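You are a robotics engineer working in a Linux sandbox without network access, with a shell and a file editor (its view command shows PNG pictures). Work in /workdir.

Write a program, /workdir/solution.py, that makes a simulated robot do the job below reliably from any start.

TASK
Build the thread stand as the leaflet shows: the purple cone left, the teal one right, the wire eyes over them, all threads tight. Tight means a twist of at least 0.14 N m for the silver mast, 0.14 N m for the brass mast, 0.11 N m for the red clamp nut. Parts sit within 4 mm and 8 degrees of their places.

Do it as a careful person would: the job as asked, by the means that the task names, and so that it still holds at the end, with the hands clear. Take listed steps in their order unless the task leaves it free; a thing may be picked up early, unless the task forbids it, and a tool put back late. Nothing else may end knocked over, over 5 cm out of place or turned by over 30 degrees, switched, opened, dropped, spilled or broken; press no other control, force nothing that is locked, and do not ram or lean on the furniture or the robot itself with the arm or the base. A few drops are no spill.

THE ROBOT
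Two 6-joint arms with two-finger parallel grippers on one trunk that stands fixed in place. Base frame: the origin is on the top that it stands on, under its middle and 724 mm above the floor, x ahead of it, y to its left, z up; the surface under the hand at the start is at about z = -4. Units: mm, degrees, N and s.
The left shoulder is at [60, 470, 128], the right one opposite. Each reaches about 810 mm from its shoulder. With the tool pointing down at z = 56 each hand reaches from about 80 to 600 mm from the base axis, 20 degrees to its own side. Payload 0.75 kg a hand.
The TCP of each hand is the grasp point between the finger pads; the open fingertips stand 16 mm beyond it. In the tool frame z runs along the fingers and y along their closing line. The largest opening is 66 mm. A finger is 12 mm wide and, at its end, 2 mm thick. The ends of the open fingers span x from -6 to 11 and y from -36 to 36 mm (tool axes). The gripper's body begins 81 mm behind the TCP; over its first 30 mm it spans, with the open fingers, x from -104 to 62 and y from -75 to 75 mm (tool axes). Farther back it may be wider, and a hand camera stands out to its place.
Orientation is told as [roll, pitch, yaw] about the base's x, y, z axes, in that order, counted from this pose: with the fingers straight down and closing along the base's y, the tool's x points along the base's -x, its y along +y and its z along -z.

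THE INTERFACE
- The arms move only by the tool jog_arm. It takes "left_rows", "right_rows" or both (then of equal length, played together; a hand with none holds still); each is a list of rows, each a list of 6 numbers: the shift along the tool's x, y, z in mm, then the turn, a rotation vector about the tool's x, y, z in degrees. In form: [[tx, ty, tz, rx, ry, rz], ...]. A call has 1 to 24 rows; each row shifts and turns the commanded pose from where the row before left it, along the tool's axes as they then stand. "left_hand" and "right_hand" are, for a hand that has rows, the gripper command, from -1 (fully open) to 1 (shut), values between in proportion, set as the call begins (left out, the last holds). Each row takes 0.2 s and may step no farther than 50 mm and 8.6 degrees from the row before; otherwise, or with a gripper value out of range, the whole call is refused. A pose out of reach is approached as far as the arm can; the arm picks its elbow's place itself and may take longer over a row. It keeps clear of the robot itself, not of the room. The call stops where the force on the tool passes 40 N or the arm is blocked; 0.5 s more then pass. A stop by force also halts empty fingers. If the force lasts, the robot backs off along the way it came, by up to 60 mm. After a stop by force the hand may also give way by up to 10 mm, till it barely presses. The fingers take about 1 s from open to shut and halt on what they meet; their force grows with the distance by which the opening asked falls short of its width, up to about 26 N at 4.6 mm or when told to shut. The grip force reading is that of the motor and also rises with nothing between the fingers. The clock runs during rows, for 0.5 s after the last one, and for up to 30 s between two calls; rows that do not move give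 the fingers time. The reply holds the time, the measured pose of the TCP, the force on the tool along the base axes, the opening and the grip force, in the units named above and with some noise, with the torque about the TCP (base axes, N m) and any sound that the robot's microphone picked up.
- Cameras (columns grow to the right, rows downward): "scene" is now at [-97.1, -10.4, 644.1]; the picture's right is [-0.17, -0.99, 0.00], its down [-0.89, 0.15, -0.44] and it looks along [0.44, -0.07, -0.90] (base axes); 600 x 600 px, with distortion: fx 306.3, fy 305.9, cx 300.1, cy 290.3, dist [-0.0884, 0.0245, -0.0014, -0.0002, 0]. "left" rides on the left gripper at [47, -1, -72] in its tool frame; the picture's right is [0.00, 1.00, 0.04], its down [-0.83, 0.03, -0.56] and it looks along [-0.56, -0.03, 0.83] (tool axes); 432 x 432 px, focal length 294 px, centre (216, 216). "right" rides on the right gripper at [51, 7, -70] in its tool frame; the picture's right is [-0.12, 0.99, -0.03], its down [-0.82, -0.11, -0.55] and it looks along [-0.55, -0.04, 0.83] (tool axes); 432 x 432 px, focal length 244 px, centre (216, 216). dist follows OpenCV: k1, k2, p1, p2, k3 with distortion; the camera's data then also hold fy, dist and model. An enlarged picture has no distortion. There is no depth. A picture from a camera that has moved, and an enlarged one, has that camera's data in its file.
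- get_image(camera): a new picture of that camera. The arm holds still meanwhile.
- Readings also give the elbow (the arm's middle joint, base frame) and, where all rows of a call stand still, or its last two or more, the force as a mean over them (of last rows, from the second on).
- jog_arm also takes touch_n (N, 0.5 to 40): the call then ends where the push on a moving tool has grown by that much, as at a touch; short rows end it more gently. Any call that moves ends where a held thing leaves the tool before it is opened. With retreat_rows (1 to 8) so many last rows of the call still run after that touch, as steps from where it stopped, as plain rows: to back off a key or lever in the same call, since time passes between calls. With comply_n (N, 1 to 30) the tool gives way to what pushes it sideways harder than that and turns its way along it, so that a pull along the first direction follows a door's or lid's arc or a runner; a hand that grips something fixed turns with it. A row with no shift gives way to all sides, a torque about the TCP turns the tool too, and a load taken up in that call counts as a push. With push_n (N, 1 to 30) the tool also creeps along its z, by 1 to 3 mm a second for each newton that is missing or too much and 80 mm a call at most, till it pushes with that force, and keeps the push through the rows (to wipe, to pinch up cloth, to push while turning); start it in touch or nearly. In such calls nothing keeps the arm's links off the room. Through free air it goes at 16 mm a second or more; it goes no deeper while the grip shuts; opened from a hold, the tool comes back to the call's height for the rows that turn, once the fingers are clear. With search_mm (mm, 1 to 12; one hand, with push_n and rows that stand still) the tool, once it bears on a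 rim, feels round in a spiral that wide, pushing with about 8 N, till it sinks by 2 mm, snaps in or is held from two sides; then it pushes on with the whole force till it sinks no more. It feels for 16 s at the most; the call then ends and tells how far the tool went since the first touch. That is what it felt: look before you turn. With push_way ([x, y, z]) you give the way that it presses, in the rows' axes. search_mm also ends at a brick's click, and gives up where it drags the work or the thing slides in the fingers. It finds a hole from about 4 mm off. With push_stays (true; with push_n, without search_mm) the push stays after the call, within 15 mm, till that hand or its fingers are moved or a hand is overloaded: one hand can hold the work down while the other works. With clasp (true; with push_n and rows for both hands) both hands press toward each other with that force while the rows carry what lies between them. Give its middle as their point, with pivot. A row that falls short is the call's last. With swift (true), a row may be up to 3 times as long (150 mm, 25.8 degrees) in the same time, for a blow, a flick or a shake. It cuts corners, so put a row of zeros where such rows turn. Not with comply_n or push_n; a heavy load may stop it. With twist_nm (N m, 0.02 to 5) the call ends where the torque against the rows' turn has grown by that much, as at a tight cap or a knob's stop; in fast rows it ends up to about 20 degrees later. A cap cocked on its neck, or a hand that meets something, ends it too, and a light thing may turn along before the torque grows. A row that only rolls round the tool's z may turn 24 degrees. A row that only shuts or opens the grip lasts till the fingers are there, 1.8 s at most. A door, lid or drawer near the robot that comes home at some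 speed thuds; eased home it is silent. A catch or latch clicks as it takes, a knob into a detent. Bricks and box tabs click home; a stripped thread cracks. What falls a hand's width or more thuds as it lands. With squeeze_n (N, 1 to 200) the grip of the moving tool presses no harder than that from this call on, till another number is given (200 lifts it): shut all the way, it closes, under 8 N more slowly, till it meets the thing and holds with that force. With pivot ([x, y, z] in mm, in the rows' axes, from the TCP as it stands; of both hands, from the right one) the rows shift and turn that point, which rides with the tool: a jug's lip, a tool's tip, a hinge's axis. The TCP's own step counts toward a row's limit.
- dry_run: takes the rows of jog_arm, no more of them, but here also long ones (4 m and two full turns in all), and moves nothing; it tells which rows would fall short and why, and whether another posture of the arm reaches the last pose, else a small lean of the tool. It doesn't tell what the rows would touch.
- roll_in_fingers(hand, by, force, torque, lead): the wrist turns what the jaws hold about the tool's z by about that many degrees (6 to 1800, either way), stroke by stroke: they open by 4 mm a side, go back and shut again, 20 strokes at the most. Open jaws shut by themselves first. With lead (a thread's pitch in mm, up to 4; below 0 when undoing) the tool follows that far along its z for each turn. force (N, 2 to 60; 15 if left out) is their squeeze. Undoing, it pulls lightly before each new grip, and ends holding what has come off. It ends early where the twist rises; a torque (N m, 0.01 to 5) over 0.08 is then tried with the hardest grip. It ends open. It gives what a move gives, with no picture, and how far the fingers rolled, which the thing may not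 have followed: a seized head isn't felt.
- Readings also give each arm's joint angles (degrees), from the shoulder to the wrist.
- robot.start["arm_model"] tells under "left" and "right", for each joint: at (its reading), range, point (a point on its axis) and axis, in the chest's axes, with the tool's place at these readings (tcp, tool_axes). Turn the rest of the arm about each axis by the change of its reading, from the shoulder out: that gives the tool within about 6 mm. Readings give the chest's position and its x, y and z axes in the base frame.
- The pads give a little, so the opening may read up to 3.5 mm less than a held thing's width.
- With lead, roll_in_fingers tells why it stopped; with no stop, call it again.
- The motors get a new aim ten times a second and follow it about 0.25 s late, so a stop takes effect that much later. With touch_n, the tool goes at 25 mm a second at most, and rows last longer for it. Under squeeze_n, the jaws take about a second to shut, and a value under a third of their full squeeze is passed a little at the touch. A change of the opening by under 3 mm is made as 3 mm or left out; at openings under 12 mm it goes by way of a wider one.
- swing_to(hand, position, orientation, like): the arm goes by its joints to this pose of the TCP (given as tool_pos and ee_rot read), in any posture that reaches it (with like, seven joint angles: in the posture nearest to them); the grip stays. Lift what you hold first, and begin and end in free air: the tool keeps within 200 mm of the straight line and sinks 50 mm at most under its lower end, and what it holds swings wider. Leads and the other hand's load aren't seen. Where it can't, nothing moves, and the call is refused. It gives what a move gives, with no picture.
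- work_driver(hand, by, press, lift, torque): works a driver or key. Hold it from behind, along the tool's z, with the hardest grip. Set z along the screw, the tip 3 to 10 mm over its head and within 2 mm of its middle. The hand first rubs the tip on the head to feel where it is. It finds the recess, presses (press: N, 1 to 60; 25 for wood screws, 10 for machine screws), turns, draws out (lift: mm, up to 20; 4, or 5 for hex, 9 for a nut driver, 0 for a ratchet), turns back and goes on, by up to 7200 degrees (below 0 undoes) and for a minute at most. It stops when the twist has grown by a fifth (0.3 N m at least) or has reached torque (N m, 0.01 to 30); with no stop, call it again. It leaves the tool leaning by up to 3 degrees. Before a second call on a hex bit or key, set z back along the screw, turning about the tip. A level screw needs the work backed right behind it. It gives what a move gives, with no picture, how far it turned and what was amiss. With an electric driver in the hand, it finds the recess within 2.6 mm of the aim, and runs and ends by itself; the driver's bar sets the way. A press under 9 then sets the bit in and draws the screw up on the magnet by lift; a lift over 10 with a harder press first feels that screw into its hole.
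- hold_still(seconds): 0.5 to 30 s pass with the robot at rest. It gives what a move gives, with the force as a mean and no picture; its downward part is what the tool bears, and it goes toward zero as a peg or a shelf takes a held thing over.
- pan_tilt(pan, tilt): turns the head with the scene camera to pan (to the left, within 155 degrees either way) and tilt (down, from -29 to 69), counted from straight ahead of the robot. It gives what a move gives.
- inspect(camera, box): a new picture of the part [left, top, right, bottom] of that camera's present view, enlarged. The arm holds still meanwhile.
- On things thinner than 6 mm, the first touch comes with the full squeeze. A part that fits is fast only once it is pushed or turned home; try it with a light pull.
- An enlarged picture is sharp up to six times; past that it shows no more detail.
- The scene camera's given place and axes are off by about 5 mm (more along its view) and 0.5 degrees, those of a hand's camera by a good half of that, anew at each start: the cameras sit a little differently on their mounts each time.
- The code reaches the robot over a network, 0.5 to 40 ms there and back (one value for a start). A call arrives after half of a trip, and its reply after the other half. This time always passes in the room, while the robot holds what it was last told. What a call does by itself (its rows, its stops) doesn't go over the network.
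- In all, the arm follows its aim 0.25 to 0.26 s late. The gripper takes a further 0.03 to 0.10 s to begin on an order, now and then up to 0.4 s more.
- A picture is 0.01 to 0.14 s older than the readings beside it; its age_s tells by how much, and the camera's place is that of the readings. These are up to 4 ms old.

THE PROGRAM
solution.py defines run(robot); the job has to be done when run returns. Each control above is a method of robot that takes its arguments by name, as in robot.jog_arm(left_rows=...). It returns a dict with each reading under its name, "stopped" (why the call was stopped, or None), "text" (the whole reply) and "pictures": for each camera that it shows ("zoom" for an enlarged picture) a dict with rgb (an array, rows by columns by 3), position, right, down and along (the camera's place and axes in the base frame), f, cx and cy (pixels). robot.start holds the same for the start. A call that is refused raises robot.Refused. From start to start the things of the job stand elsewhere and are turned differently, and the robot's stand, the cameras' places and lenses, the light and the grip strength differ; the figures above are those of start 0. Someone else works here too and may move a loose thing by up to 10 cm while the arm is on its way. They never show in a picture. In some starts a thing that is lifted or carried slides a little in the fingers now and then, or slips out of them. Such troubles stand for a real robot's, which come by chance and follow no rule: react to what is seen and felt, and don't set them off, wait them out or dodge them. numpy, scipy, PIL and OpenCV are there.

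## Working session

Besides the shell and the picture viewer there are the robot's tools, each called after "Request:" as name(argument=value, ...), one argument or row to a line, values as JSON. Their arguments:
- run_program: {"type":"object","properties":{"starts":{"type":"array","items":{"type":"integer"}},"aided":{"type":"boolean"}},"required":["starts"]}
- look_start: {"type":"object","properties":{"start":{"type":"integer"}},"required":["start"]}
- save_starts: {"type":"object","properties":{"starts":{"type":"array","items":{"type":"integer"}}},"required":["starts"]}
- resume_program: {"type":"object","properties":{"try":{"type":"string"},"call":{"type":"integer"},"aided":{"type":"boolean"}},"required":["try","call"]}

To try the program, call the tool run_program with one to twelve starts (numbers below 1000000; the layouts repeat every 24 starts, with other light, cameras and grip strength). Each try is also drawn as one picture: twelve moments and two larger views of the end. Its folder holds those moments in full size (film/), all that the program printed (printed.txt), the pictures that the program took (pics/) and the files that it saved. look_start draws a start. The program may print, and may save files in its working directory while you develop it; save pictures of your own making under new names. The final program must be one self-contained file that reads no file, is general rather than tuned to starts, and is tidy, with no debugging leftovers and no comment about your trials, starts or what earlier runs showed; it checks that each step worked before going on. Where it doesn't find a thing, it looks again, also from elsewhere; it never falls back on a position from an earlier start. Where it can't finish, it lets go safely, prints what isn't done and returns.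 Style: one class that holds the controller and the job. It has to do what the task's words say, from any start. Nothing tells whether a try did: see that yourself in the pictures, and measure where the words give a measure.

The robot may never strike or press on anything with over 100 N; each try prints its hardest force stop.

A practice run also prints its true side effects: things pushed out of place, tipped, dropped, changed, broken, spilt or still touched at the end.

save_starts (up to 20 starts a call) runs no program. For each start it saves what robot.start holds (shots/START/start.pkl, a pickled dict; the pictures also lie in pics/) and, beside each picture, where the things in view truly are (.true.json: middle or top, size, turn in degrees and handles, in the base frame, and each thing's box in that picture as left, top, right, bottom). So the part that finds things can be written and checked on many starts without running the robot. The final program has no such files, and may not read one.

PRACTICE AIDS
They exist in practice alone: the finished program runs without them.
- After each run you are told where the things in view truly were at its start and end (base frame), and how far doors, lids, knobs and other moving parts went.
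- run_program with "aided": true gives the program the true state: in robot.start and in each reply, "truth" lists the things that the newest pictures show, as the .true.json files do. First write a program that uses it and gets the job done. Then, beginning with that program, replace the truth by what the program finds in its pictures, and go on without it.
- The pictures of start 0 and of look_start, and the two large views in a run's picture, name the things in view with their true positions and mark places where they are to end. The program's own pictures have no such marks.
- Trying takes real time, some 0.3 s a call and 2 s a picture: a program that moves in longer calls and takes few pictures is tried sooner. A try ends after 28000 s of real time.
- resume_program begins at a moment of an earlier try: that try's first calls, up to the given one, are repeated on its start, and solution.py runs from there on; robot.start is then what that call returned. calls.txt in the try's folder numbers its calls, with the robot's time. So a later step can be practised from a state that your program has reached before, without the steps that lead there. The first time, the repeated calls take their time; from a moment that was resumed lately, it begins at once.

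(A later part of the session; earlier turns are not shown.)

```bash
cd /workdir && grep -v " look " runs/018*/log.txt | cut -c1-260
```

```text
 plan silver mast right tilt 0 cost 1.4
   F [ 0.9 -0.7  1.2] silver at [0.2 0.8 9.8] tilt [-0.3 -0.3] in hand [ 1.3  0.5 65. ] [-0.7 -0.5]
   F [-2.2 -4.2  1.8] silver at [0.1 0.2 6.1] tilt [ 0.1 -0.2] in hand [ 1.3  0.5 65. ] [-0.7 -0.5]
 STAND silver mast [35.9  0.2 19.7] tilt [-0.1 -0.2] yaw 20.3 foot [45.7 -0.2  0.1]
   TRUE [('silver ma', [316.0, -38.0, 84.0], -160.0, 0), ('thread st', [280.0, -38.0, 24.0], -90.0, 0)]
== ck silver 110 t=143 cpu=6
 arc silver mast right tilt 0 deg 322.5
 STAND silver mast [36.   0.2 16. ] tilt [-0.2 -0.2] yaw 20.3 foot [45.9 -0.1  0.2]
   TRUE [('silver ma', [316.0, -38.0, 81.0], 106.0, 0), ('thread st', [280.0, -38.0, 24.0], -90.0, 0)]
== ck sdown 169 t=228 cpu=8
 arc silver mast right tilt 28 deg 292.5
 STAND silver mast [35.9  0.  15.7] tilt [-0.2 -0.1] yaw 20.1 foot [46.1 -0.1  0.2]
   TRUE [('silver ma', [316.0, -38.0, 81.0], 95.0, 0), ('thread st', [280.0, -38.0, 24.0], -90.0, 0)]
True
== ck stight 218 t=275 cpu=10
 plan brass mast left tilt 24 cost 3.7
  settle [15.   6.3  5.1  1.1  1.9  1.7  3.8  4.   1.9  1.3  2. ]
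   F [ 2.8 -4.9  4.1] brass at [-0.4 -0.7 12.7] tilt [ 0.2 -0.1] in hand [25.8  0.3 56. ] [-23.9  -0.5]
   F [ 5.  -7.3  0.8] brass at [-0.   0.3  4.8] tilt [ 0.  -0.2] in hand [25.8  0.1 56. ] [-24.   -0.3]
   F [ 3.3 -4.4  1.8] brass at [ 0.4 -1.1  5. ] tilt [-0.3  0.5] in hand [25.8  0.1 56. ] [-24.   -0.3]
 STAND brass mast [ 35.7   0.  122.8] tilt [-0.1 -0. ] yaw -20.1 foot [46.  -0.1  0.1]
   TRUE [('silver ma', [316.0, -38.0, 81.0], 95.0, 0), ('brass mas', [316.0, -38.0, 188.0], -57.0, 0), ('thread st', [280.0, -38.0, 24.0], -90.0, 0)]
== ck brass 278 t=328 cpu=15
 arc brass mast right tilt 10 deg 322.5
 STAND brass mast [ 35.8  -0.1 118.9] tilt [-0.1 -0.1] yaw -20.3 foot [46.  -0.   0.3]
   TRUE [('silver ma', [316.0, -38.0, 81.0], 95.0, 0), ('brass mas', [316.0, -38.0, 184.0], -150.0, 0), ('thread st', [280.0, -38.0, 24.0], -90.0, 0)]
== ck bdown 355 t=492 cpu=18
 arc brass mast right tilt 28 deg 247.5
 STAND brass mast [ 35.7  -0.  118.8] tilt [ 0.  -0.1] yaw -20.7 foot [46.1 -0.1  0.2]
   TRUE [('silver ma', [316.0, -38.0, 81.0], 95.0, 0), ('brass mas', [316.0, -38.0, 184.0], -162.0, 0), ('thread st', [280.0, -38.0, 24.0], -90.0, 0)]
True
== ck btight 405 t=540 cpu=20
 plan spindle left tilt 0 cost 1.3
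  settle [9.8 3.6 3.9 3.7 2.  1.1 1.1 1.4 2.3 1.6 1.5]
   F [ 0.8 -1.2  1.3] spindle at [ 0.   0.5 -9. ] tilt [ 0.3 -1. ] in hand [ 0.7  0.2 89.9] [-0.6 -0.2]
   F [ 2.8 -6.1  0.9] spindle at [ -0.3  -1.2 -16.8] tilt [-0.1  0.1] in hand [ 0.7  0.2 89.9] [-0.6 -0.2]
   F [0.5 0.8 6.8] spindle at [  0.2  -2.9 -19. ] tilt [-0.2  0.7] in hand [ 0.7  0.2 89.9] [-0.6 -0.2]
 STAND spindle [-26.4  56.9  15.3] tilt [-0.1  0.1] yaw -9.3 foot [45.9  0.1  0.2]
   TRUE [('wooden sp', [254.0, 20.0, 82.0], 87.0, 0), ('wooden sp', [148.0, -208.0, 67.0], -121.0, 0), ('thread st', [280.0, -38.0, 24.0], -90.0, 0)]
== ck sp1 459 t=590 cpu=26
 plan spindle right tilt 0 cost 1.3
   F [0.1 0.3 4.8] spindle at [ 0.7  0.6 -2.4] tilt [0.1 0.1] in hand [-1.2  0.6 90.5] [ 1.  -0.2]
   F [0.1 1.6 1.1] spindle at [-0.4 -0.5 -6.3] tilt [0.1 0.2] in hand [-1.2  0.4 90.5] [ 0.8 -0.1]
   F [-1.   1.7  1.5] spindle at [ -1.4  -0.6 -14.1] tilt [0.2 0.2] in hand [-1.2  0.4 90.5] [ 0.8 -0.1]
   F [0.  1.7 7.9] spindle at [ -0.8   0.6 -18.6] tilt [ 0.2 -0. ] in hand [-1.2  0.4 90.5] [ 0.8 -0.1]
   F [-0.7  0.9 13.4] spindle at [  0.4   4.6 -20.9] tilt [-0.2 -1.1] in hand [-1.2  0.4 90.5] [ 0.8 -0.1]
 STAND spindle [-26.1 -57.   15.5] tilt [-0.1 -0.2] yaw 11.9 foot [45.9 -0.   0.2]
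   TRUE [('wooden sp', [254.0, 20.0, 82.0], 87.0, 0), ('wooden sp', [254.0, -95.0, 82.0], -105.0, 0), ('thread st', [280.0, -38.0, 24.0], -90.0, 0)]
== ck sp2 537 t=655 cpu=35
 plan saucer left tilt 24 cost 8.9
   F [ 0.  -1.   2.3] saucer at [ 0.5 -1.2 94.8] tilt [-0.   0.3] in hand [ 3.6 -0.2 19.6] [-23.4  -0.2]
   F [ 0.3 -1.   1.8] saucer at [ 2.2 -2.  82.6] tilt [-0.6  0.3] in hand [ 3.6 -0.2 19.6] [-23.4  -0.2]
   F [ 0.9 -1.6  1.6] saucer at [ 0.6 -2.2 68.1] tilt [-0.3  0.5] in hand [ 3.6 -0.2 19.6] [-23.4  -0.2]
   F [-0.3 -0.3  1.4] saucer at [ 0.3 -2.3 55.2] tilt [-0.1  0.5] in hand [ 3.6 -0.2 19.6] [-23.4  -0.2]
   F [ 0.5 -0.9  2.2] saucer at [ 1.1 -1.1 42.3] tilt [-0.5  0.3] in hand [ 3.6 -0.2 19.6] [-23.4  -0.2]
   F [ 0.6 -1.   2.1] saucer at [ 1.4 -2.4 29.2] tilt [-0.5  0.5] in hand [ 3.6 -0.2 19.6] [-23.4  -0.2]
   F [-1.  -1.5  2.9] saucer at [ 1.1 -2.8 15.4] tilt [-0.4  0.4] in hand [ 3.6 -0.2 19.6] [-23.4  -0.2]
   F [-0.3  0.   2.7] saucer at [ 1.  -2.4  2.3] tilt [-0.3  0.4] in hand [ 3.6 -0.2 19.6] [-23.4  -0.2]
 STAND saucer [-25.8  56.5  33.9] tilt [-0.2  0.2] yaw -31.1 foot [45.8  0.   0.2]
   TRUE [('cone sauc', [255.0, 19.0, 48.0], 26.0, 0), ('cone sauc', [189.0, -335.0, 14.0], 56.0, 0), ('thread st', [280.0, -38.0, 24.0], -90.0, 0)]
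== ck sa1 596 t=714 cpu=41
 plan saucer right tilt 24 cost 9.3
   F [0.2 0.3 2. ] saucer at [ 0.2  0.7 96.7] tilt [-0.3 -0.3] in hand [ 4.3  0.2 19.5] [-23.2  -0. ]
   F [1.2 0.9 3. ] saucer at [-0.6  0.2 82.3] tilt [-0.  -0.2] in hand [ 4.3  0.2 19.5] [-23.2  -0. ]
   F [0.6 1.3 2.4] saucer at [-0.3  0.6 69. ] tilt [ 0.  -0.2] in hand [ 4.3  0.2 19.5] [-23.2  -0. ]
   F [1.2 0.5 1.6] saucer at [-0.2  0.4 55.9] tilt [-0.1 -0.2] in hand [ 4.3  0.2 19.5] [-23.2  -0. ]
   F [-0.2  0.6  2.9] saucer at [-0.7  0.4 42.8] tilt [-0.1 -0.2] in hand [ 4.3  0.2 19.5] [-23.2  -0. ]
   F [0.9 0.6 2.1] saucer at [-1.   0.3 29.4] tilt [ 0.  -0.2] in hand [ 4.3  0.2 19.5] [-23.2  -0. ]
   F [-0.2  0.7  1.8] saucer at [-0.3  0.6 15.6] tilt [-0.  -0.2] in hand [ 4.3  0.2 19.5] [-23.2  -0. ]
   F [0.1 0.6 2.4] saucer at [-0.4  0.2  2.5] tilt [-0.  -0.1] in hand [ 4.3  0.2 19.5] [-23.2  -0. ]
 STAND saucer [-26.  -56.8  34. ] tilt [-0.3  0.2] yaw -58.5 foot [45.9 -0.1  0.2]
   TRUE [('cone sauc', [255.0, 19.0, 48.0], 26.0, 0), ('cone sauc', [254.0, -94.0, 48.0], 3.0, 0), ('thread st', [280.0, -38.0, 24.0], -90.0, 0)]
== ck sa2 653 t=770 cpu=48
 plan purple cone left tilt 0 cost 1.7
   F [ 3.8 -6.4  2.4] cone at [ 0.  -0.6 95.5] tilt [-0.2  0.5] in hand [-0.4  0.8 73.8] [-0.  -0.8]
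   F [ 1.2 -0.2  1.1] cone at [ 0.8 -2.9 80.6] tilt [-0.4  0.5] in hand [-0.4  0.8 73.8] [-0.  -0.8]
   F [ 3.2 -7.3  1.3] cone at [-0.5 -2.2 66.8] tilt [-0.2  0.6] in hand [-0.4  0.8 73.8] [-0.  -0.8]
   F [ 0.1 -0.3  1.6] cone at [-1.3 -0.6 54.8] tilt [-0.   0.1] in hand [-0.4  0.8 73.8] [-0.  -0.8]
   F [ 0.5 -2.2  0.9] cone at [-1.4  0.1 41.1] tilt [0. 0.] in hand [-0.4  0.8 73.8] [-0.  -0.8]
   F [-0.4 -1.   0.9] cone at [-1.5 -0.1 29.7] tilt [0.  0.1] in hand [-0.4  0.8 73.8] [-0.  -0.8]
   F [-0.1  0.1  0.9] cone at [-1.  -0.  17.8] tilt [-0.  0.] in hand [-0.4  0.8 73.8] [-0.  -0.8]
   F [ 0.6 -0.7  1.9] cone at [-1.  0.  5.] tilt [-0.  0.] in hand [-0.4  0.8 73.8] [-0.  -0.8]
 STAND purple cone [-26.9  58.1  37.9] tilt [-0.1  0.2] yaw -69.8 foot [45.9  0.1  0.2]
   TRUE [('purple se', [254.0, 21.0, 96.0], 130.0, 0), ('thread st', [280.0, -38.0, 24.0], -90.0, 0)]
== ck co1 711 t=827 cpu=54
 plan teal cone right tilt 48 cost 11.5
   F [0.2 0.3 1.1] cone at [-0.2 -0.9 93. ] tilt [-0.1  0. ] in hand [51.2 -0.1 52.8] [-42.6   0.3]
   F [0.8 0.2 1.4] cone at [-0.  -0.7 80.4] tilt [-0.2 -0. ] in hand [51.2 -0.1 52.8] [-42.6   0.3]
   F [ 1.5 -0.1  1.1] cone at [-0.4 -1.5 68.5] tilt [0.  0.3] in hand [51.2 -0.1 52.8] [-42.6   0.3]
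   F [0.3 0.8 1.6] cone at [ 0.2 -0.6 56. ] tilt [-0.1  0.1] in hand [51.2 -0.1 52.8] [-42.6   0.3]
   F [0.8 0.9 0.8] cone at [-0.5 -0.6 43. ] tilt [-0.3  0. ] in hand [51.2 -0.1 52.8] [-42.6   0.3]
   F [0.8 1.1 2.3] cone at [ 0.1 -0.4 30.1] tilt [-0.3 -0. ] in hand [51.2 -0.1 52.8] [-42.6   0.3]
   F [-0.1  0.1  1.8] cone at [-1.1 -1.1 17.3] tilt [-0.3  0.1] in hand [51.2 -0.1 52.8] [-42.6   0.3]
   F [0.4 0.2 1.5] cone at [ 0.1 -0.5  4. ] tilt [-0.2  0.1] in hand [51.2 -0.1 52.8] [-42.6   0.3]
 STAND teal cone [-25.4 -57.3  38.1] tilt [-0.1  0. ] yaw 124.8 foot [45.8 -0.1  0.2]
   TRUE [('teal serg', [255.0, -95.0, 96.0], 94.0, 0), ('thread st', [280.0, -38.0, 24.0], -90.0, 0)]
== ck co2 761 t=886 cpu=61
 plan guide bar right tilt -12 cost 9.4
  settle [10.5  4.6  4.6  1.8  0.8  2.   1.2  1.   1.   2.   2.9]
   F [4.1 7.  3.9] bar at [ 0.5 -0.4 15.8] tilt [-0.2  0.3] in hand [-1.9  0.2 19.2] [12.  -0.5]
   F [5.2 7.5 2.9] bar at [ 0.8 -0.1  6.6] tilt [0.  0.1] in hand [-1.9  0.2 19.2] [12.  -0.5]
   F [3.5 6.6 4.1] bar at [ 1.2 -0.8  0.5] tilt [-0.2 -0. ] in hand [-1.9  0.2 19.2] [12.  -0.5]
 STAND guide bar [ 36.6  -0.7 213.3] tilt [-0.6 -0. ] yaw 0.0 foot [45.8 -0.1  0.2]
   TRUE [('thread gu', [289.0, -38.0, 226.0], -90.0, 0), ('thread st', [280.0, -38.0, 24.0], -90.0, 0)]
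== ck bar 812 t=935 cpu=68
 plan clamp nut right tilt 12 cost 5.9
   F [3.3 6.3 1.7] nut at [-0.1 -0.4  6.4] tilt [ 0.1 -0.7] in hand [-2.2  0.1 20.8] [-9.4  0.3]
   F [-2.2 -2.6 -1.8] nut at [-0.7 -0.4  6.5] tilt [ 0.2 -0.6] in hand [-2.2  0.1 20.8] [-9.4  0.3]
 STAND clamp nut [ 35.9  -0.1 231.2] tilt [-0.2 -0.5] yaw 49.6 foot [45.7  0.2  0.2]
   TRUE [('thread gu', [289.0, -38.0, 226.0], -90.0, 0), ('red clamp', [316.0, -38.0, 247.0], 148.0, 0), ('thread st', [280.0, -38.0, 24.0], -90.0, 0)]
== ck nut 861 t=977 cpu=73
 arc clamp nut right tilt 10 deg 165.0
 w23.4 T12 F8, w25.0 T11 F7, w23.5 T7 F9, w25.0 T10 F10, w23.4 T10 F10, w25.0 T8 F11, w23.5 T11 F9, w24.6 T9 F8,  settle [2.3 2.4 2.2 2.2 2.5 3.2 1.9 1.9 2.2 1.8 2.6]
 STAND clamp nut [ 35.6  -0.1 227.1] tilt [-0.2 -0.6] yaw 49.3 foot [45.8  0.   0.3]
   TRUE [('thread gu', [290.0, -42.0, 226.0], -82.0, 0), ('red clamp', [316.0, -38.0, 243.0], 12.0, 0), ('thread st', [280.0, -37.0, 24.0], -90.0, 0)]
== ck ndown 960 t=1170 cpu=76
 arc clamp nut right tilt 10 deg 172.5
 STAND clamp nut [ 35.5  -0.1 226.2] tilt [-0.2 -0.5] yaw 49.3 foot [45.8 -0.1  0.3]
   TRUE [('thread gu', [290.0, -42.0, 226.0], -81.0, 0), ('red clamp', [316.0, -38.0, 242.0], 16.0, 0), ('thread st', [280.0, -37.0, 24.0], -90.0, 0)]
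False
== ck ntight 1062 t=1272 cpu=78
```

```bash
cd /workdir && ls dev dev/src runs | head -80 && wc -l dev/src/*.py && cat dev/src/a_head.py
```

```text
dev:
__pycache__
a1.py
b0.py
ba.py
ba2.py
build.sh
collect.py
debug.py
k1.py
k2.py
k3.py
k_008_start0.pkl
k_008_start3.pkl
kin.py
load.py
shapes0.py
src
t1.py
t2.py
t3.py
t3.sh
t4.py
t5.py
t6.py
t7.py
t8.py
tail.py
tools.py
vis.py
x1.py
x2.py
x3.py
x4.py

dev/src:
a_head.py
b_filter.py
c_vision.py
d_motion.py
e_job.py

runs:
002_start0
004_start0
005_start0
006_start0
007_start0
008_start0
008_start3
009_start3
010_start0
010_start10
010_start12
010_start14
010_start15
010_start17
010_start19
010_start2
010_start5
010_start6
010_start7
010_start9
011_start0
012_start0
013_start0
014_start0
015_start0
016_start0
017_start0
018_start0
  502 dev/src/a_head.py
  149 dev/src/b_filter.py
  247 dev/src/c_vision.py
  148 dev/src/d_motion.py
  229 dev/src/e_job.py
 1275 total
"""Builds the thread stand: masts, spindles, saucers, cones, guide bar and clamp nut.

Every part has an outline model. One Kalman filter matches the models to the edges in the
pictures of all three cameras, and so learns the places of the parts together with the errors
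of the arms and the cameras. The world frame is the top of the parts board. Its unit is the
millimetre of the models; the robot is scaled to it, since the kit's true size is not known.
"""
from functools import cache
from itertools import permutations, product
from types import SimpleNamespace as Bag

import cv2
import numpy as np
from scipy.linalg import block_diag
from scipy.spatial import cKDTree
from scipy.spatial.distance import cdist
from scipy.spatial.transform import Rotation

DEG = np.pi / 180
SAME = np.eye(4)


# ---------------------------------------------------------------- rigid motions

def pose(position=(0, 0, 0), axes=np.eye(3)):
    position, axes = np.asarray(position, float), np.asarray(axes, float)
    out = np.zeros(np.broadcast_shapes(position.shape[:-1], axes.shape[:-2]) + (4, 4))
    out[..., :3, :3], out[..., :3, 3], out[..., 3, 3] = axes, position, 1
    return out


def shift(x=0, y=0, z=0):
    return pose([x, y, z])


def spin(axis, angle):
    """Turn about the x, y or z axis; the angle may be an array."""
    i, j = {"x": (1, 2), "y": (2, 0), "z": (0, 1)}[axis]
    out = np.tile(SAME, np.shape(angle) + (1, 1))
    out[..., i, i] = out[..., j, j] = np.cos(angle)
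    out[..., j, i], out[..., i, j] = np.sin(angle), -np.sin(angle)
    return out


def motion(step):
    """Pose from a shift and a rotation vector."""
    step = np.asarray(step, float)
    return pose(step[..., :3], Rotation.from_rotvec(step[..., 3:]).as_matrix())


def step_of(place):
    return np.r_[place[:3, 3], Rotation.from_matrix(place[:3, :3]).as_rotvec()]


def between(start, end, count):
    """Poses on the straight way from one pose to another, without the first."""
    return start @ motion(np.arange(1, count + 1)[:, None] / count * step_of(inv(start) @ end))


def inv(place):
    return np.linalg.inv(place)


def turned(place, vectors):
    return np.asarray(vectors, float) @ np.swapaxes(place[..., :3, :3], -1, -2)


def carry(place, points):
    origin = place[..., :3, 3] if np.ndim(points) == 1 else place[..., None, :3, 3]
    return turned(place, points) + origin


def scaled(place, factor):
    return pose(place[..., :3, 3] * factor, place[..., :3, :3])


def adjoint(place):
    """Maps a small step in the axes of a pose to a twist about the world's origin."""
    axes = place[:3, :3]
    return np.block([[axes, np.cross(place[:3, 3], axes.T).T], [np.zeros((3, 3)), axes]])


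def length(vectors):
    return np.sqrt(np.einsum("...i,...i", vectors, vectors))


def unit(vectors):
    return vectors / (length(vectors)[..., None] + 1e-12)


def grid(*ranges):
    return np.stack(np.meshgrid(*ranges, indexing="ij"), -1).reshape(-1, len(ranges)).astype(float)


def ranked(entries):
    return sorted(entries, key=lambda entry: -entry.score)


def spread(mm, degrees):
    return np.r_[np.ones(3) * mm, np.ones(3) * degrees * DEG]


def lean(place):
    """Angle between a pose's z axis and the vertical, in degrees."""
    return np.arccos(np.clip(place[2, 2], -1, 1)) / DEG


DOWN = spin("y", np.pi)


# ---------------------------------------------------------------- solids

def lathe(profile, at=SAME):
    """Solid of revolution; the profile runs anticlockwise in (radius, height)."""
    corners = np.array(profile, float)
    way = unit(np.diff(corners, axis=0))
    return Bag(round=True, at=at, corners=corners, normals=way[:, ::-1] * [1, -1])


def prism(polygon, low, high, at=SAME):
    """Upright solid over a convex, anticlockwise polygon."""
    corners = np.array(polygon, float)
    way = unit(np.roll(corners, -1, 0) - corners)
    return Bag(round=False, at=at, corners=corners, normals=way[:, ::-1] * [1, -1],
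               low=low, high=high)


def block(half_x, half_y, low, high, at=SAME):
    return prism(np.array([(-1, -1), (1, -1), (1, 1), (-1, 1)]) * [half_x, half_y], low, high, at)


def rounded(corners):
    """Polygon from corners given as (x, y, radius)."""
    points, out = np.array(corners, float)[:, :2], []
    for i, (_, _, radius) in enumerate(corners):
        into = unit(points[i] - points[i - 1])
        bend = np.arccos(into @ unit(points[(i + 1) % len(points)] - points[i]))
        centre = points[i] + radius * (into[::-1] * [-1, 1] - into * np.tan(bend / 2))
        angles = np.arctan2(-into[0], into[1]) + np.linspace(0, bend, 5)
        out.extend(centre + radius * np.c_[np.cos(angles), np.sin(angles)])
    return out


def ring(radius, height, gap):
    angles = np.linspace(0, 2 * np.pi, max(int(2 * np.pi * radius / gap), 4), endpoint=False)
    cos, sin = np.cos(angles), np.sin(angles)
    return np.c_[radius * cos, radius * sin, 0 * cos + height], np.c_[-sin, cos, 0 * cos]


def line(start, end, gap):
    start, way = np.asarray(start, float), np.subtract(end, start)
    count = int(length(way) / gap + 0.7)
    return start + (np.arange(count)[:, None] + 0.5) / max(count, 1) * way, \
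        np.tile(unit(way), (count, 1))


def edges(solid, eye, gap):
    """Points and tangents on those rims and silhouettes of a solid that face an eye."""
    corners, normals, found = solid.corners, solid.normals, [np.zeros((2, 0, 3))]
    if solid.round:
        for i, (radius, height) in enumerate(corners[1:-1]):
            points, ways = ring(radius, height, gap)
            sight = np.c_[points[:, :2] @ eye[:2] / radius - radius, eye[2] - points[:, 2]]
            facing = (sight @ normals[i:i + 2].T).max(1) > 0
            found.append((points[facing], ways[facing]))
        for low, high, (out, up) in zip(corners, corners[1:], normals):
            if out > 0.05:
                cos = (low[0] - up / out * (eye[2] - low[1])) / (length(eye[:2]) + 1e-9)
                for side in (1, -1) if abs(cos) < 1 else ():
                    angle = np.arctan2(eye[1], eye[0]) + side * np.arccos(cos)
                    plane = np.array([[np.cos(angle), np.sin(angle), 0], [0, 0, 1]])
                    found.append(line(low @ plane, high @ plane, gap))
    else:
        facing = ((eye[:2] - corners) * normals).sum(1) > 0
        for i, (one, two) in enumerate(zip(corners, np.roll(corners, -1, 0))):
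            for height, open_to in ((solid.low, eye[2] < solid.low),
                                    (solid.high, eye[2] > solid.high)):
                if facing[i] or open_to:
                    found.append(line([*one, height], [*two, height], gap))
            if facing[i] != facing[i - 1] or facing[i] and normals[i] @ normals[i - 1] < 0.5:
                found.append(line([*one, solid.low], [*one, solid.high], gap))
    return tuple(np.vstack(column) for column in zip(*found))


def outline_of(solids, eye, gap):
    """The edges of several solids, in their common frame."""
    found = [edges(solid, carry(inv(solid.at), eye), gap) for solid in solids]
    return (np.vstack([carry(solid.at, points) for solid, (points, _) in zip(solids, found)]),
            np.vstack([turned(solid.at, ways) for solid, (_, ways) in zip(solids, found)]))


def hides(solid, points, eye):
    """Tells for which of the points the solid stands in the line of sight."""
    points, eye = carry(inv(solid.at), points), carry(inv(solid.at), eye)
    far, way = length(eye - points)[:, None], unit(eye - points)
    corners, normals, near = solid.corners, solid.normals, 1.5
    with np.errstate(all="ignore"):
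        if not solid.round:
            faces = np.vstack([np.c_[normals, np.zeros(len(normals))], [0, 0, 1], [0, 0, -1]])
            levels = np.r_[(normals * corners).sum(1), solid.high, -solid.low] - 0.1
            rate = way @ faces.T
            hit = (levels - points @ faces.T) / rate
            return np.where(rate < 0, hit, near).max(1).clip(near) < \
                np.minimum(np.where(rate >= 0, hit, far), far).min(1)
        out, up = normals.T
        level = (normals * corners[:-1]).sum(1) - up * points[:, 2:]
        rate = -up * way[:, 2:]
        a = out ** 2 * (way[:, :2] ** 2).sum(1)[:, None] - rate ** 2
        b = out ** 2 * (way[:, :2] * points[:, :2]).sum(1)[:, None] - level * rate
        c = out ** 2 * (points[:, :2] ** 2).sum(1)[:, None] - level ** 2
        hit = (np.sqrt(b * b - a * c + 1e-9) * [[[1]], [[-1]]] - b) / a
        spot = points[:, None] + hit[..., None] * way[:, None]
        spot = np.stack([np.hypot(spot[..., 0], spot[..., 1]), spot[..., 2]], -1) - corners[:-1]
        sides = np.diff(corners, axis=0)
        share = (spot * sides).sum(-1) / (sides ** 2).sum(1)
        return ((hit > near) & (hit < far) & (abs(share - 0.5) <= 0.5)
                & (abs((spot * normals).sum(-1)) < 0.01)).any((0, 2))


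def behind_balls(balls, points, eye):
    """Tells for which of the points one of the balls stands in the line of sight."""
    way, centres = unit(points - eye), balls[:, :3] - eye
    along = way @ centres.T
    nearest = np.clip(along, 0, length(points - eye)[:, None])
    return (length(centres) ** 2 + nearest * (nearest - 2 * along) < balls[:, 3] ** 2).any(1)


def skin(solids, gap):
    """Points all over the surface of some solids."""
    cloud = []
    for solid in solids:
        corners = solid.corners
        if solid.round:
            rims = np.vstack([corners] + [line(a, b, gap)[0] for a, b in zip(corners, corners[1:])])
            points = np.vstack([ring(radius, height, gap)[0] for radius, height in rims])
        else:
            rim = np.vstack([corners] + [line(a, b, gap)[0]
                                         for a, b in zip(corners, np.roll(corners, -1, 0))])
            top = grid(*map(np.arange, rim.min(0), rim.max(0), (gap, gap)))
            top = top[(((top[:, None] - corners) * solid.normals).sum(2) < 0).all(1)]
            points = np.vstack([np.c_[top, np.full(len(top), solid.high)]]
                               + [np.c_[rim, np.full(len(rim), height)]
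                                  for height in np.r_[solid.low:solid.high:gap, solid.high]])
        cloud.append(carry(solid.at, points))
    return np.vstack(cloud)


# ---------------------------------------------------------------- the kit

TABLE = -11.3
BOARD = (133.0, 313.3)
LEAFLET_FACING = np.array([-0.81, 0, 0.59])  # it leans back from the board's far edge
FOOT_PLACE = shift(45.4)
PLATE, STUD_X, STUD_TOP = 13.7, 35.3, 28.0
BOSS_X, BOSS_Y, BOSS_TOP = -26.2, 57.2, 33.8
SILVER_TOP, BRASS_TOP, BAR_TOP = 101.9, 94.3, 11.6


def mast(shoulder, top):
    return [lathe([(0, 0), (11.7, 0), (11.7, 19.9), (7.5, 19.9), (7.5, shoulder),
                   (2.8, shoulder), (2.8, top), (0, top)])]


SHAPES = {
    "board": [block(*BOARD, TABLE, -1), block(129.9, 310.2, -1.1, 0)]
    + [block(14.9, 14.9, 0, 18.7, shift(-86, y)) for y in (171.5, -171.5)]
    + [lathe([(0, 0), (3.3, 0), (3.3, 9.4), (0, 9.4)], shift(85.3, y)) for y in (152.4, -152.4)],
    "foot": [prism(rounded([(-64.2, -99.7, 18), (11.4, -99.7, 27), (63.9, -28.4, 15),
                            (63.9, 28.4, 15), (11.4, 99.7, 27), (-64.2, 99.7, 18)]), 0, PLATE),
             lathe([(2.9, PLATE), (2.9, STUD_TOP), (0, STUD_TOP)], shift(STUD_X))]
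    + [lathe([(0, PLATE), (13.1, PLATE), (13.1, BOSS_TOP), (7.4, BOSS_TOP), (5.8, BOSS_TOP - 1.6),
              (5.8, PLATE)], shift(BOSS_X, y)) for y in (BOSS_Y, -BOSS_Y)],
    "silver": mast(SILVER_TOP, 115.7),
    "brass": mast(BRASS_TOP, 117.7),
    "spindle": [lathe([(0, 0), (3.9, 0), (5.7, 1.8), (5.7, 117.1), (3.9, 118.9), (0, 118.9)])],
    "saucer": [lathe([(6.3, 2), (6.3, 0), (24, 0), (27.8, 3), (28, 13.3), (26.4, 13.3), (26, 3.8),
                      (6.3, 3.8), (6.3, 2)])],
    "cone": [lathe([(6.5, 12), (11.3, 0), (22.8, 0), (22.2, 10.3), (24.2, 12.4), (17.4, 87.6),
                    (10.1, 91.7), (10.1, 101), (6.5, 101), (6.5, 12)])],
    "bar": [block(11.3, 74.1, 0, BAR_TOP), lathe([(4, BAR_TOP), (3.4, BAR_TOP), (3.4, 0)])]
    + [lathe([(0.9, 11.3), (0.9, 52.5)], shift(0, y, 6) @ spin("y", -90 * DEG))
       for y in (BOSS_Y, -BOSS_Y)]
    + [lathe([(6.4, -0.5), (7.3, 0), (5.5, 0), (6.4, -0.5)], shift(-59.1, y, 6))
       for y in (BOSS_Y, -BOSS_Y)],
    "nut": [lathe([(0, 0), (12.7, 0), (12.7, 12.8), (11.9, 16.1), (10, 18), (0, 18)])],
}

# Where the fingers take a part, its width there, and how far beyond the TCP that spot lies.
GRIPS = {name: Bag(height=height, width=width, depth=depth) for name, height, width, depth in (
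    ("silver", 64, 15, 0), ("brass", 60, 15, 0), ("collar", 11, 23.4, 8), ("spindle", 90, 11.4, 0),
    ("saucer", 8, 56, 10.5), ("cone", 68, 38.5, 5), ("bar", 6.5, 22.6, 11.5), ("nut", 7.5, 25.4, 11))}

# Hue and its tolerance, then the ranges of saturation and of brightness against white.
COLOURS = {"purple": (280, 45, 0.15, 1, 0.1, 2), "teal": (180, 28, 0.3, 1, 0.1, 2),
           "red": (358, 20, 0.4, 1, 0.2, 2), "yellow": (42, 20, 0.5, 1, 0.15, 2),
           "wood": (30, 22, 0.2, 0.62, 0.3, 2), "black": (0, 180, 0, 0.4, 0, 0.42),
           "grey": (0, 180, 0, 0.3, 0.3, 2)}


def attitudes(kind, fallen):
    """The ways in which a part usually rests, or the other ways."""
    usual, other, count = {
        "bar": ([0], [180], 90), "saucer": ([0, 20], [180, 160], 8), "nut": ([0, 30, 90], [180], 12),
        "cone": ([0], [95], 48), "spindle": ([0], [90], 90)}.get(kind, ([0], [93], 90))
    return [spin("z", yaw) @ spin("y", tilt * DEG) for tilt in (other if fallen else usual)
            for yaw in np.arange(count if tilt % 180 or kind == "bar" else 1) * 2 * np.pi / count]


# ---------------------------------------------------------------- the arms

UPPER_ARM, FOREARM, HAND = 305.9, 300.0, 199.7
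LIMITS = np.array([(-170, 170), (-88, 77), (14, 163), (-165, 165), (12, 123), (-170, 170)]) * DEG
NEAR_ENOUGH = np.array([0.04, 0.06, 0.06, 0.12, 0.12, 0.3]) * DEG
OPEN = 66.0
PLAY = spread(0.7, 0.15)  # what the calibration leaves of the tool's error
SLIP = spread(1, 1) * (1.5, 0.3, 1.5, 0.8, 3, 0.8)  # how a part may shift in the fingers
ARM_BALLS = {link: np.array([(0, 0, z, radius) for z in np.linspace(0, end, count)])
             for link, end, count, radius in ((1, 260, 5, 60), (2, 300, 8, 42))}
FIXED_BALLS = np.array(
    [(60, y, z, radius) for y in (470, -470) for z, radius in ((10, 105), (128, 70))]
    + [(0, 0, 0, 55)] + [(-z / 6, 0, z, 32) for z in range(30, 640, 30)])


def links(joints):
    """Frames of the six joints (the last is the tool's), from the shoulder."""
    yaw, lift, elbow, roll, wrist, twist = np.moveaxis(joints, -1, 0)
    frames = [spin("z", yaw)]
    for reach, axis, angle in ((0, "y", lift), (UPPER_ARM, "y", elbow), (FOREARM, "z", roll),
                               (0, "y", wrist), (HAND, "z", twist)):
        frames.append(frames[-1] @ shift(z=reach) @ spin(axis, angle))
    return frames


def joint_axes(frames):
    return np.stack([frame[..., :3, k] for frame, k in zip(frames, (2, 1, 1, 2, 1, 2))], -2)


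def joints_for(tool):
    """Elbow-up joint angles for tool poses given from the shoulder."""
    x, y, z = np.moveaxis(tool[..., :3, 3] - HAND * tool[..., :3, 2], -1, 0)
    cos = (x * x + y * y + z * z - UPPER_ARM ** 2 - FOREARM ** 2) / (2 * UPPER_ARM * FOREARM)
    yaw, elbow = np.arctan2(y, x), np.arccos(np.clip(cos, -1, 1))
    lift = np.arctan2(np.hypot(x, y), z) \
        - np.arctan2(FOREARM * np.sin(elbow), UPPER_ARM + FOREARM * np.cos(elbow))
    rest = spin("y", -lift - elbow) @ spin("z", -yaw) @ tool
    return np.stack([yaw, lift, elbow, np.arctan2(rest[..., 1, 2], rest[..., 0, 2]),
                     np.arccos(np.clip(rest[..., 2, 2], -1, 1)),
                     np.arctan2(rest[..., 2, 1], -rest[..., 2, 0])], -1)


def longest_run(flags):
    """Indices of the longest unbroken run of true flags on a ring."""
    twice = np.r_[flags, flags]
    runs = [run[twice[run]] for run in np.split(np.arange(len(twice)), np.flatnonzero(~twice))]
    return max(runs, key=len)[:len(flags)] % len(flags)


def slack(joints):
    """How far the joints are from their nearest limit, in degrees."""
    return np.minimum(joints - LIMITS[:, 0], LIMITS[:, 1] - joints).min(-1) / DEG


def grips(spot, tilt, headings):
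    """Tool poses round a part's axis that lean from it by some degrees, in the part's frame."""
    return shift(z=spot.height + 3 * abs(np.sin(tilt * DEG))) @ spin("z", np.asarray(headings) * DEG) \
        @ spin("y", -tilt * DEG) @ DOWN @ shift(z=-spot.depth)


def gape(spot):
    """The opening with which the fingers pass over a part."""
    return min(spot.width + 18, OPEN)


def weight_on(joints):
    """Rough torque of the arm's own weight on each joint, in N m."""
    frames = links(joints)
    spots, axes = np.stack([frame[..., :3, 3] for frame in frames], -2), joint_axes(frames)
    torque = 0
    for link, newtons, along in ((1, 8, 200), (2, 7.5, 180), (4, 7, 90)):
        lever = carry(frames[link], [0, 0, along])[..., None, :] - spots
        torque = torque + (np.cross(lever, [0, 0, -newtons]) * axes).sum(-1) * (np.arange(6) <= link)
    return torque / 1000


def sag(joints):
    """How far the joints hang from their aim."""
    return weight_on(joints) * np.array([0, 0.19, 0.17, 0.4, 0.4, 0]) * DEG


def stiction(joints):
    """How far the aim has to lead before the joints follow."""
    return (np.array([0.27, 0.25, 0.25, 0.18, 0.16, 0.2]) + 0.065 * abs(weight_on(joints))) * DEG


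def hand_balls(opening):
    """The fingers, the gripper and its cameras as balls (x, y, z, radius) in the tool frame."""
    balls = [(0, y, -98, 21) for y in np.linspace(-60, 60, 7)]
    balls += [(0, 0, -135, 36), (0, 0, -170, 36), (52, 0, -82, 17), (32, 0, -100, 17),
              (-45, 0, -135, 20), (-85, 0, -140, 35)]
    for z in (13, 8, 2, -5, -14, -25, -38, -54, -70):
        radius, half = np.clip(1 + 0.18 * (16 - z), 3, 14), min(6 + 0.28 * (16 - z), 24)
        across = np.linspace(radius / 2 - half, half - radius / 2, int(1.4 * half / radius) + 1)
        balls += [(x, side * (opening / 2 + radius - 1.5), z, radius)
                  for x in across for side in (1, -1)]
    return np.array(balls)


# ---------------------------------------------------------------- pictures

SURE, LIKELY = 0.62, 0.45  # shares of a part's outline that lie on edges


def camera_pose(picture):
    axes = np.c_[picture["right"], picture["down"], picture["along"]]
    return pose(picture["position"], Rotation.from_matrix(axes).as_matrix())


def coloured(rgb, colour):
    """Mask of the pixels that have a colour; the picture's brightest areas count as white."""
    image = cv2.GaussianBlur(rgb.astype(np.float32), (0, 0), 1)
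    light = image.mean(2)
    white = np.median(image[light >= np.percentile(light, 85)], 0)
    hue, saturation, value = cv2.split(cv2.cvtColor(image / white, cv2.COLOR_RGB2HSV))
    middle, tolerance, dullest, richest, darkest, brightest = COLOURS[colour]
    return ((abs((hue - middle + 180) % 360 - 180) <= tolerance) & (saturation >= dullest)
            & (saturation <= richest) & (value >= darkest) & (value <= brightest)).astype(np.float32)


def gradients(image):
    """Colour gradients; differences of hue count more than those of light."""
    image = np.log(cv2.GaussianBlur(image.astype(np.float32), (0, 0), 0.8) + 40)
    image = 2.5 * image - 1.5 * image.mean(2, keepdims=True)
    return cv2.Sobel(image, -1, 1, 0) / 4, cv2.Sobel(image, -1, 0, 1) / 4


def edge_field(view, shrink):
    """Edge directions of the shrunk picture as complex numbers of the doubled angle."""
    if shrink not in view.fields:
        dx, dy = gradients(cv2.resize(view.rgb, None, fx=1 / shrink, fy=1 / shrink,
                                      interpolation=cv2.INTER_AREA))
        slope = dx + 1j * dy
        view.fields[shrink] = (slope ** 2).sum(2) / ((abs(slope) ** 2).sum(2) + 0.005)
    return view.fields[shrink]


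def pixels(view, points):
    """Pixels of points that are given in the camera's frame."""
    density = view.focal / np.maximum(points[..., 2], 1)
    return np.stack([view.centre[k] + density * points[..., k] for k in (0, 1)], -1)


def pixel_normals(points, ways):
    return unit(np.cross(points, ways)[..., :2])


def values_at(image, spots):
    """The image's values at some pixels; zero outside it."""
    x, y = np.moveaxis(np.rint(spots).astype(np.int32), -1, 0)
    inside = (x >= 0) & (y >= 0) & (x < image.shape[1]) & (y < image.shape[0])
    return image.ravel()[(y * image.shape[1] + x) * inside] * inside


def edge_score(view, points, ways, grain):
    """How well the points of many outlines (camera frame) agree with the edges within a grain."""
    shrink = max(1, round(grain * view.focal / max(np.median(points[:, 0, 2]), 40)))
    normals = pixel_normals(points if ways.ndim == 3 else points.mean(0), ways)
    field = values_at(edge_field(view, shrink), (pixels(view, points) + 0.5) / shrink - 0.5)
    return (field * (normals[..., 0] - 1j * normals[..., 1]) ** 2).real


def balanced(scores):
    """One score for each outline, high only where all its stretches agree."""
    return np.mean([piece.mean(1).clip(0) ** 0.5 for piece in np.array_split(scores, 8, 1)], 0)


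def edges_near(view, spots, normals, reach):
    """Offsets and strengths of the four best edges along each normal."""
    steps = np.arange(-reach - 1, reach + 2)
    where = (spots[:, None] + steps[:, None] * normals[:, None]).astype(np.float32)
    dx, dy, light = (cv2.remap(image, where, None, cv2.INTER_LINEAR)
                     for image in (*view.slopes, view.light))
    nx, ny = normals.T[..., None, None]
    across, along = length(dx * nx + dy * ny), length(dy * nx - dx * ny)
    strength = np.clip((across - 0.025) / 0.08, 0, 1) * np.clip(2 - 4 * along / (across + 1e-6), 0, 1)
    before, here, after = ((across * light)[:, k:k + len(steps) - 2] for k in range(3))
    peak = (here > before) & (here >= after)
    offsets = steps[1:-1] + peak * 0.5 * (before - after) / np.minimum(before - 2 * here + after, -1e-6)
    strength = strength[:, 1:-1] * peak
    best = np.argsort(-strength, 1)[:, :4]
    return np.take_along_axis(offsets, best, 1), np.take_along_axis(strength, best, 1)


def measure(outline, reach):
    """Filter rows of a projected outline, with the edges within so many millimetres of it."""
    view, local = outline.view, outline.local
    density, normals = view.focal / local[:, 2], pixel_normals(local, outline.along)
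    span = int(np.clip(reach * np.median(density), 2, 40) + 1)
    offsets, strengths = edges_near(view, pixels(view, local), normals, span)
    pull = np.c_[normals, -(normals * local[:, :2]).sum(1) / local[:, 2]] * density[:, None]
    weight = min(1, (6 + outline.thing.radius / 8) / len(local))
    return (np.c_[pull, np.cross(local, pull)] @ outline.slopes, offsets, strengths,
            reach * density / 2, np.hypot(0.5, 0.3 * density), np.full(len(local), weight))
```

```bash
cd /workdir && cat dev/src/b_filter.py
```

```text
class ThreadStandBuilder:
    """The controller and the job."""

    def __init__(self, robot):
        self.robot, self.unknowns, self.cov = robot, [], np.zeros((0, 0))
        self.scale = self.unknown(np.ones(1), [0.03])
        self.base = self.unknown(SAME, np.r_[8, 8, 8, np.array([0.2, 0.2, 2]) * DEG])
        self.head = self.new_camera("scene", None, spread(6, 0.6))
        self.arms = [self.new_arm("left", 1), self.new_arm("right", -1)]
        self.things = []
        self.board = self.new_thing("parts board", "board")
        self.foot = self.new_thing("foot", "foot")
        self.parts = [self.new_thing(*entry) for entry in (
            ("silver mast", "silver", "grey"), ("brass mast", "brass", "yellow"),
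            ("spindle", "spindle", "wood"), ("spindle", "spindle", "wood"),
            ("saucer", "saucer", "black"), ("saucer", "saucer", "black"),
            ("purple cone", "cone", "purple"), ("teal cone", "cone", "teal"),
            ("guide bar", "bar", "black"), ("clamp nut", "nut", "red"))]

    def new_camera(self, name, holder, sigma):
        picture = self.robot.start["pictures"][name]
        link = inv(holder.reading if holder else SAME) @ camera_pose(picture)
        return Bag(name=name, holder=holder, link=link, own=self.unknown(SAME, sigma),
                   size=len(picture["rgb"]), focal=picture["f"],
                   centre=np.array([picture["cx"], picture["cy"]]),
                   bulge=picture.get("dist", (0, 0))[:2])

    def new_arm(self, name, side):
        arm = Bag(name=name, side=side, shoulder=shift(60, side * 470, 127.8), lead=np.zeros(6),
                  root=self.unknown(SAME, spread(7, 0.4)), play=self.unknown(SAME, PLAY),
                  offsets=self.unknown(np.zeros(6), np.array([1, 1, 1, 2.5, 2.5, 2.5]) * DEG),
                  flex=self.unknown(np.zeros(6), np.array([0, 0.15, 0.25, 0.5, 0.5, 0]) * DEG))
        arm.rest = joints_for(shift(170, -side * 70, 122) @ spin("z", -side * 82 * DEG)
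                              @ spin("y", -30 * DEG) @ DOWN)
        self.read(arm, self.robot.start)
        arm.camera = self.new_camera(name, arm, spread(3, 0.3))
        return arm

    def new_thing(self, name, kind, colour=None):
        cloud = skin(SHAPES[kind], 7 if kind == "board" else 4)
        middle = (cloud.min(0) + cloud.max(0)) / 2
        self.things.append(Bag(name=name, kind=kind, colour=colour, solids=SHAPES[kind], cloud=cloud,
                               middle=middle, radius=length(cloud - middle).max(), holder=None,
                               own=self.unknown(SAME, np.zeros(6)), known=False, fitted=False))
        return self.things[-1]

    def read(self, arm, reply):
        axes = Rotation.from_euler("xyz", reply[arm.name + "_ee_rot"], degrees=True).as_matrix()
        arm.reading = pose(reply[arm.name + "_tool_pos"], axes) @ DOWN
        arm.joints = joints_for(inv(arm.shoulder) @ arm.reading)
        arm.opening = reply[arm.name + "_grip_width"]
        arm.force = np.array(reply[arm.name + "_wrist_force"])
        arm.torque = np.array(reply[arm.name + "_ft_torque"])

    # ------------------------------------------------------------ the filter

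    def unknown(self, value, sigma):
        """Adds a pose or a vector to the filter's state."""
        start, self.cov = len(self.cov), block_diag(self.cov, np.diag(np.square(sigma)))
        self.unknowns.append(Bag(value=value, span=slice(start, len(self.cov))))
        return self.unknowns[-1]

    def nudge(self, step):
        for item in self.unknowns:
            part = step[item.span]
            item.value = item.value @ motion(part) if item.value.ndim == 2 else item.value + part

    def doubt(self, item, sigma, about=SAME, keep=1.0):
        """Adds uncertainty to a pose, along the axes of a frame that is given from that pose."""
        noise = adjoint(about) * sigma
        self.cov[item.span] *= keep
        self.cov[:, item.span] *= keep
        self.cov[item.span, item.span] += noise @ noise.T

    def cov_root(self):
        return np.linalg.cholesky(self.cov + 1e-10 * np.eye(len(self.cov)))

    def belief(self):
        return [item.value for item in self.unknowns], self.cov.copy()

    def believe(self, belief):
        for item, value in zip(self.unknowns, belief[0]):
            item.value = value
        self.cov = belief[1].copy()

    def suppose(self, thing, place, sigma, holder=None, about=None):
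        """Starts a thing's estimate afresh, loose in the world or riding in a hand."""
        thing.known, thing.holder = True, holder
        thing.own.value = inv(self.place(holder) if holder else SAME) @ place
        about = pose(place[:3, 3]) if about is None else about
        self.doubt(thing.own, sigma, inv(place) @ about, keep=0)

    def extend(self, frame, link, item):
        """Goes on from a frame along a piece of the robot and through an uncertain pose."""
        place, slopes = frame[0], frame[1].copy()
        slopes[:3, self.scale.span.start] += turned(place, link[:3, 3])
        place = place @ scaled(link, self.scale.value) @ item.value
        slopes[:, item.span] = adjoint(place)
        return place, slopes

    def frame(self, item):
        """The world pose of a tool, camera or thing, and its twists by each state variable."""
        world = SAME, np.zeros((6, len(self.cov)))
        base = self.extend(world, SAME, self.base)
        if hasattr(item, "solids"):
            return self.extend(self.frame(item.holder) if item.holder else world, SAME, item.own)
        if hasattr(item, "focal"):
            return self.extend(self.frame(item.holder) if item.holder else base, item.link, item.own)
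        root, slopes = self.extend(base, item.shoulder, item.root)
        torque = weight_on(item.joints)
        bones = np.array(links(item.joints + item.offsets.value + item.flex.value * torque))
        placed = root @ scaled(bones, self.scale.value)
        axes = joint_axes(placed)
        slopes[:, item.offsets.span] = np.c_[np.cross(placed[:, :3, 3], axes), axes].T
        slopes[:, item.flex.span] = slopes[:, item.offsets.span] * torque
        return self.extend((root, slopes), bones[-1], item.play)

    def place(self, item):
        return self.frame(item)[0]

    def middle(self, thing):
        return carry(self.place(thing), thing.middle)

    def root(self, arm):
        return self.base.value @ scaled(arm.shoulder, self.scale.value) @ arm.root.value

    def joints_at(self, arm, tool):
        """The joint readings at which the tool truly is at the given world poses."""
        joints = joints_for(scaled(inv(self.root(arm)) @ tool @ inv(arm.play.value),
                                   1 / self.scale.value))
        return joints - arm.offsets.value - arm.flex.value * weight_on(joints - arm.offsets.value)

    def bones(self, arm, joints):
        """World frames of the joints at the given readings; the last is the tool's."""
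        joints = joints + arm.offsets.value + arm.flex.value * weight_on(joints)
        frames = self.root(arm) @ scaled(np.array(links(joints)), self.scale.value)
        frames[-1] = frames[-1] @ arm.play.value
        return frames

    def body(self, arm, joints, hand):
        """The arm and the given balls of its hand as balls in the world."""
        frames = self.bones(arm, joints)
        pieces = [(frames[link], balls * self.scale.value)
                  for link, balls in (*ARM_BALLS.items(), (5, hand))]
        centres = np.concatenate([carry(frame, balls[:, :3]) for frame, balls in pieces], -2)
        radii = np.concatenate([balls[:, 3:] for _, balls in pieces])
        return np.concatenate([centres, radii + 0 * centres[..., :1]], -1)
```

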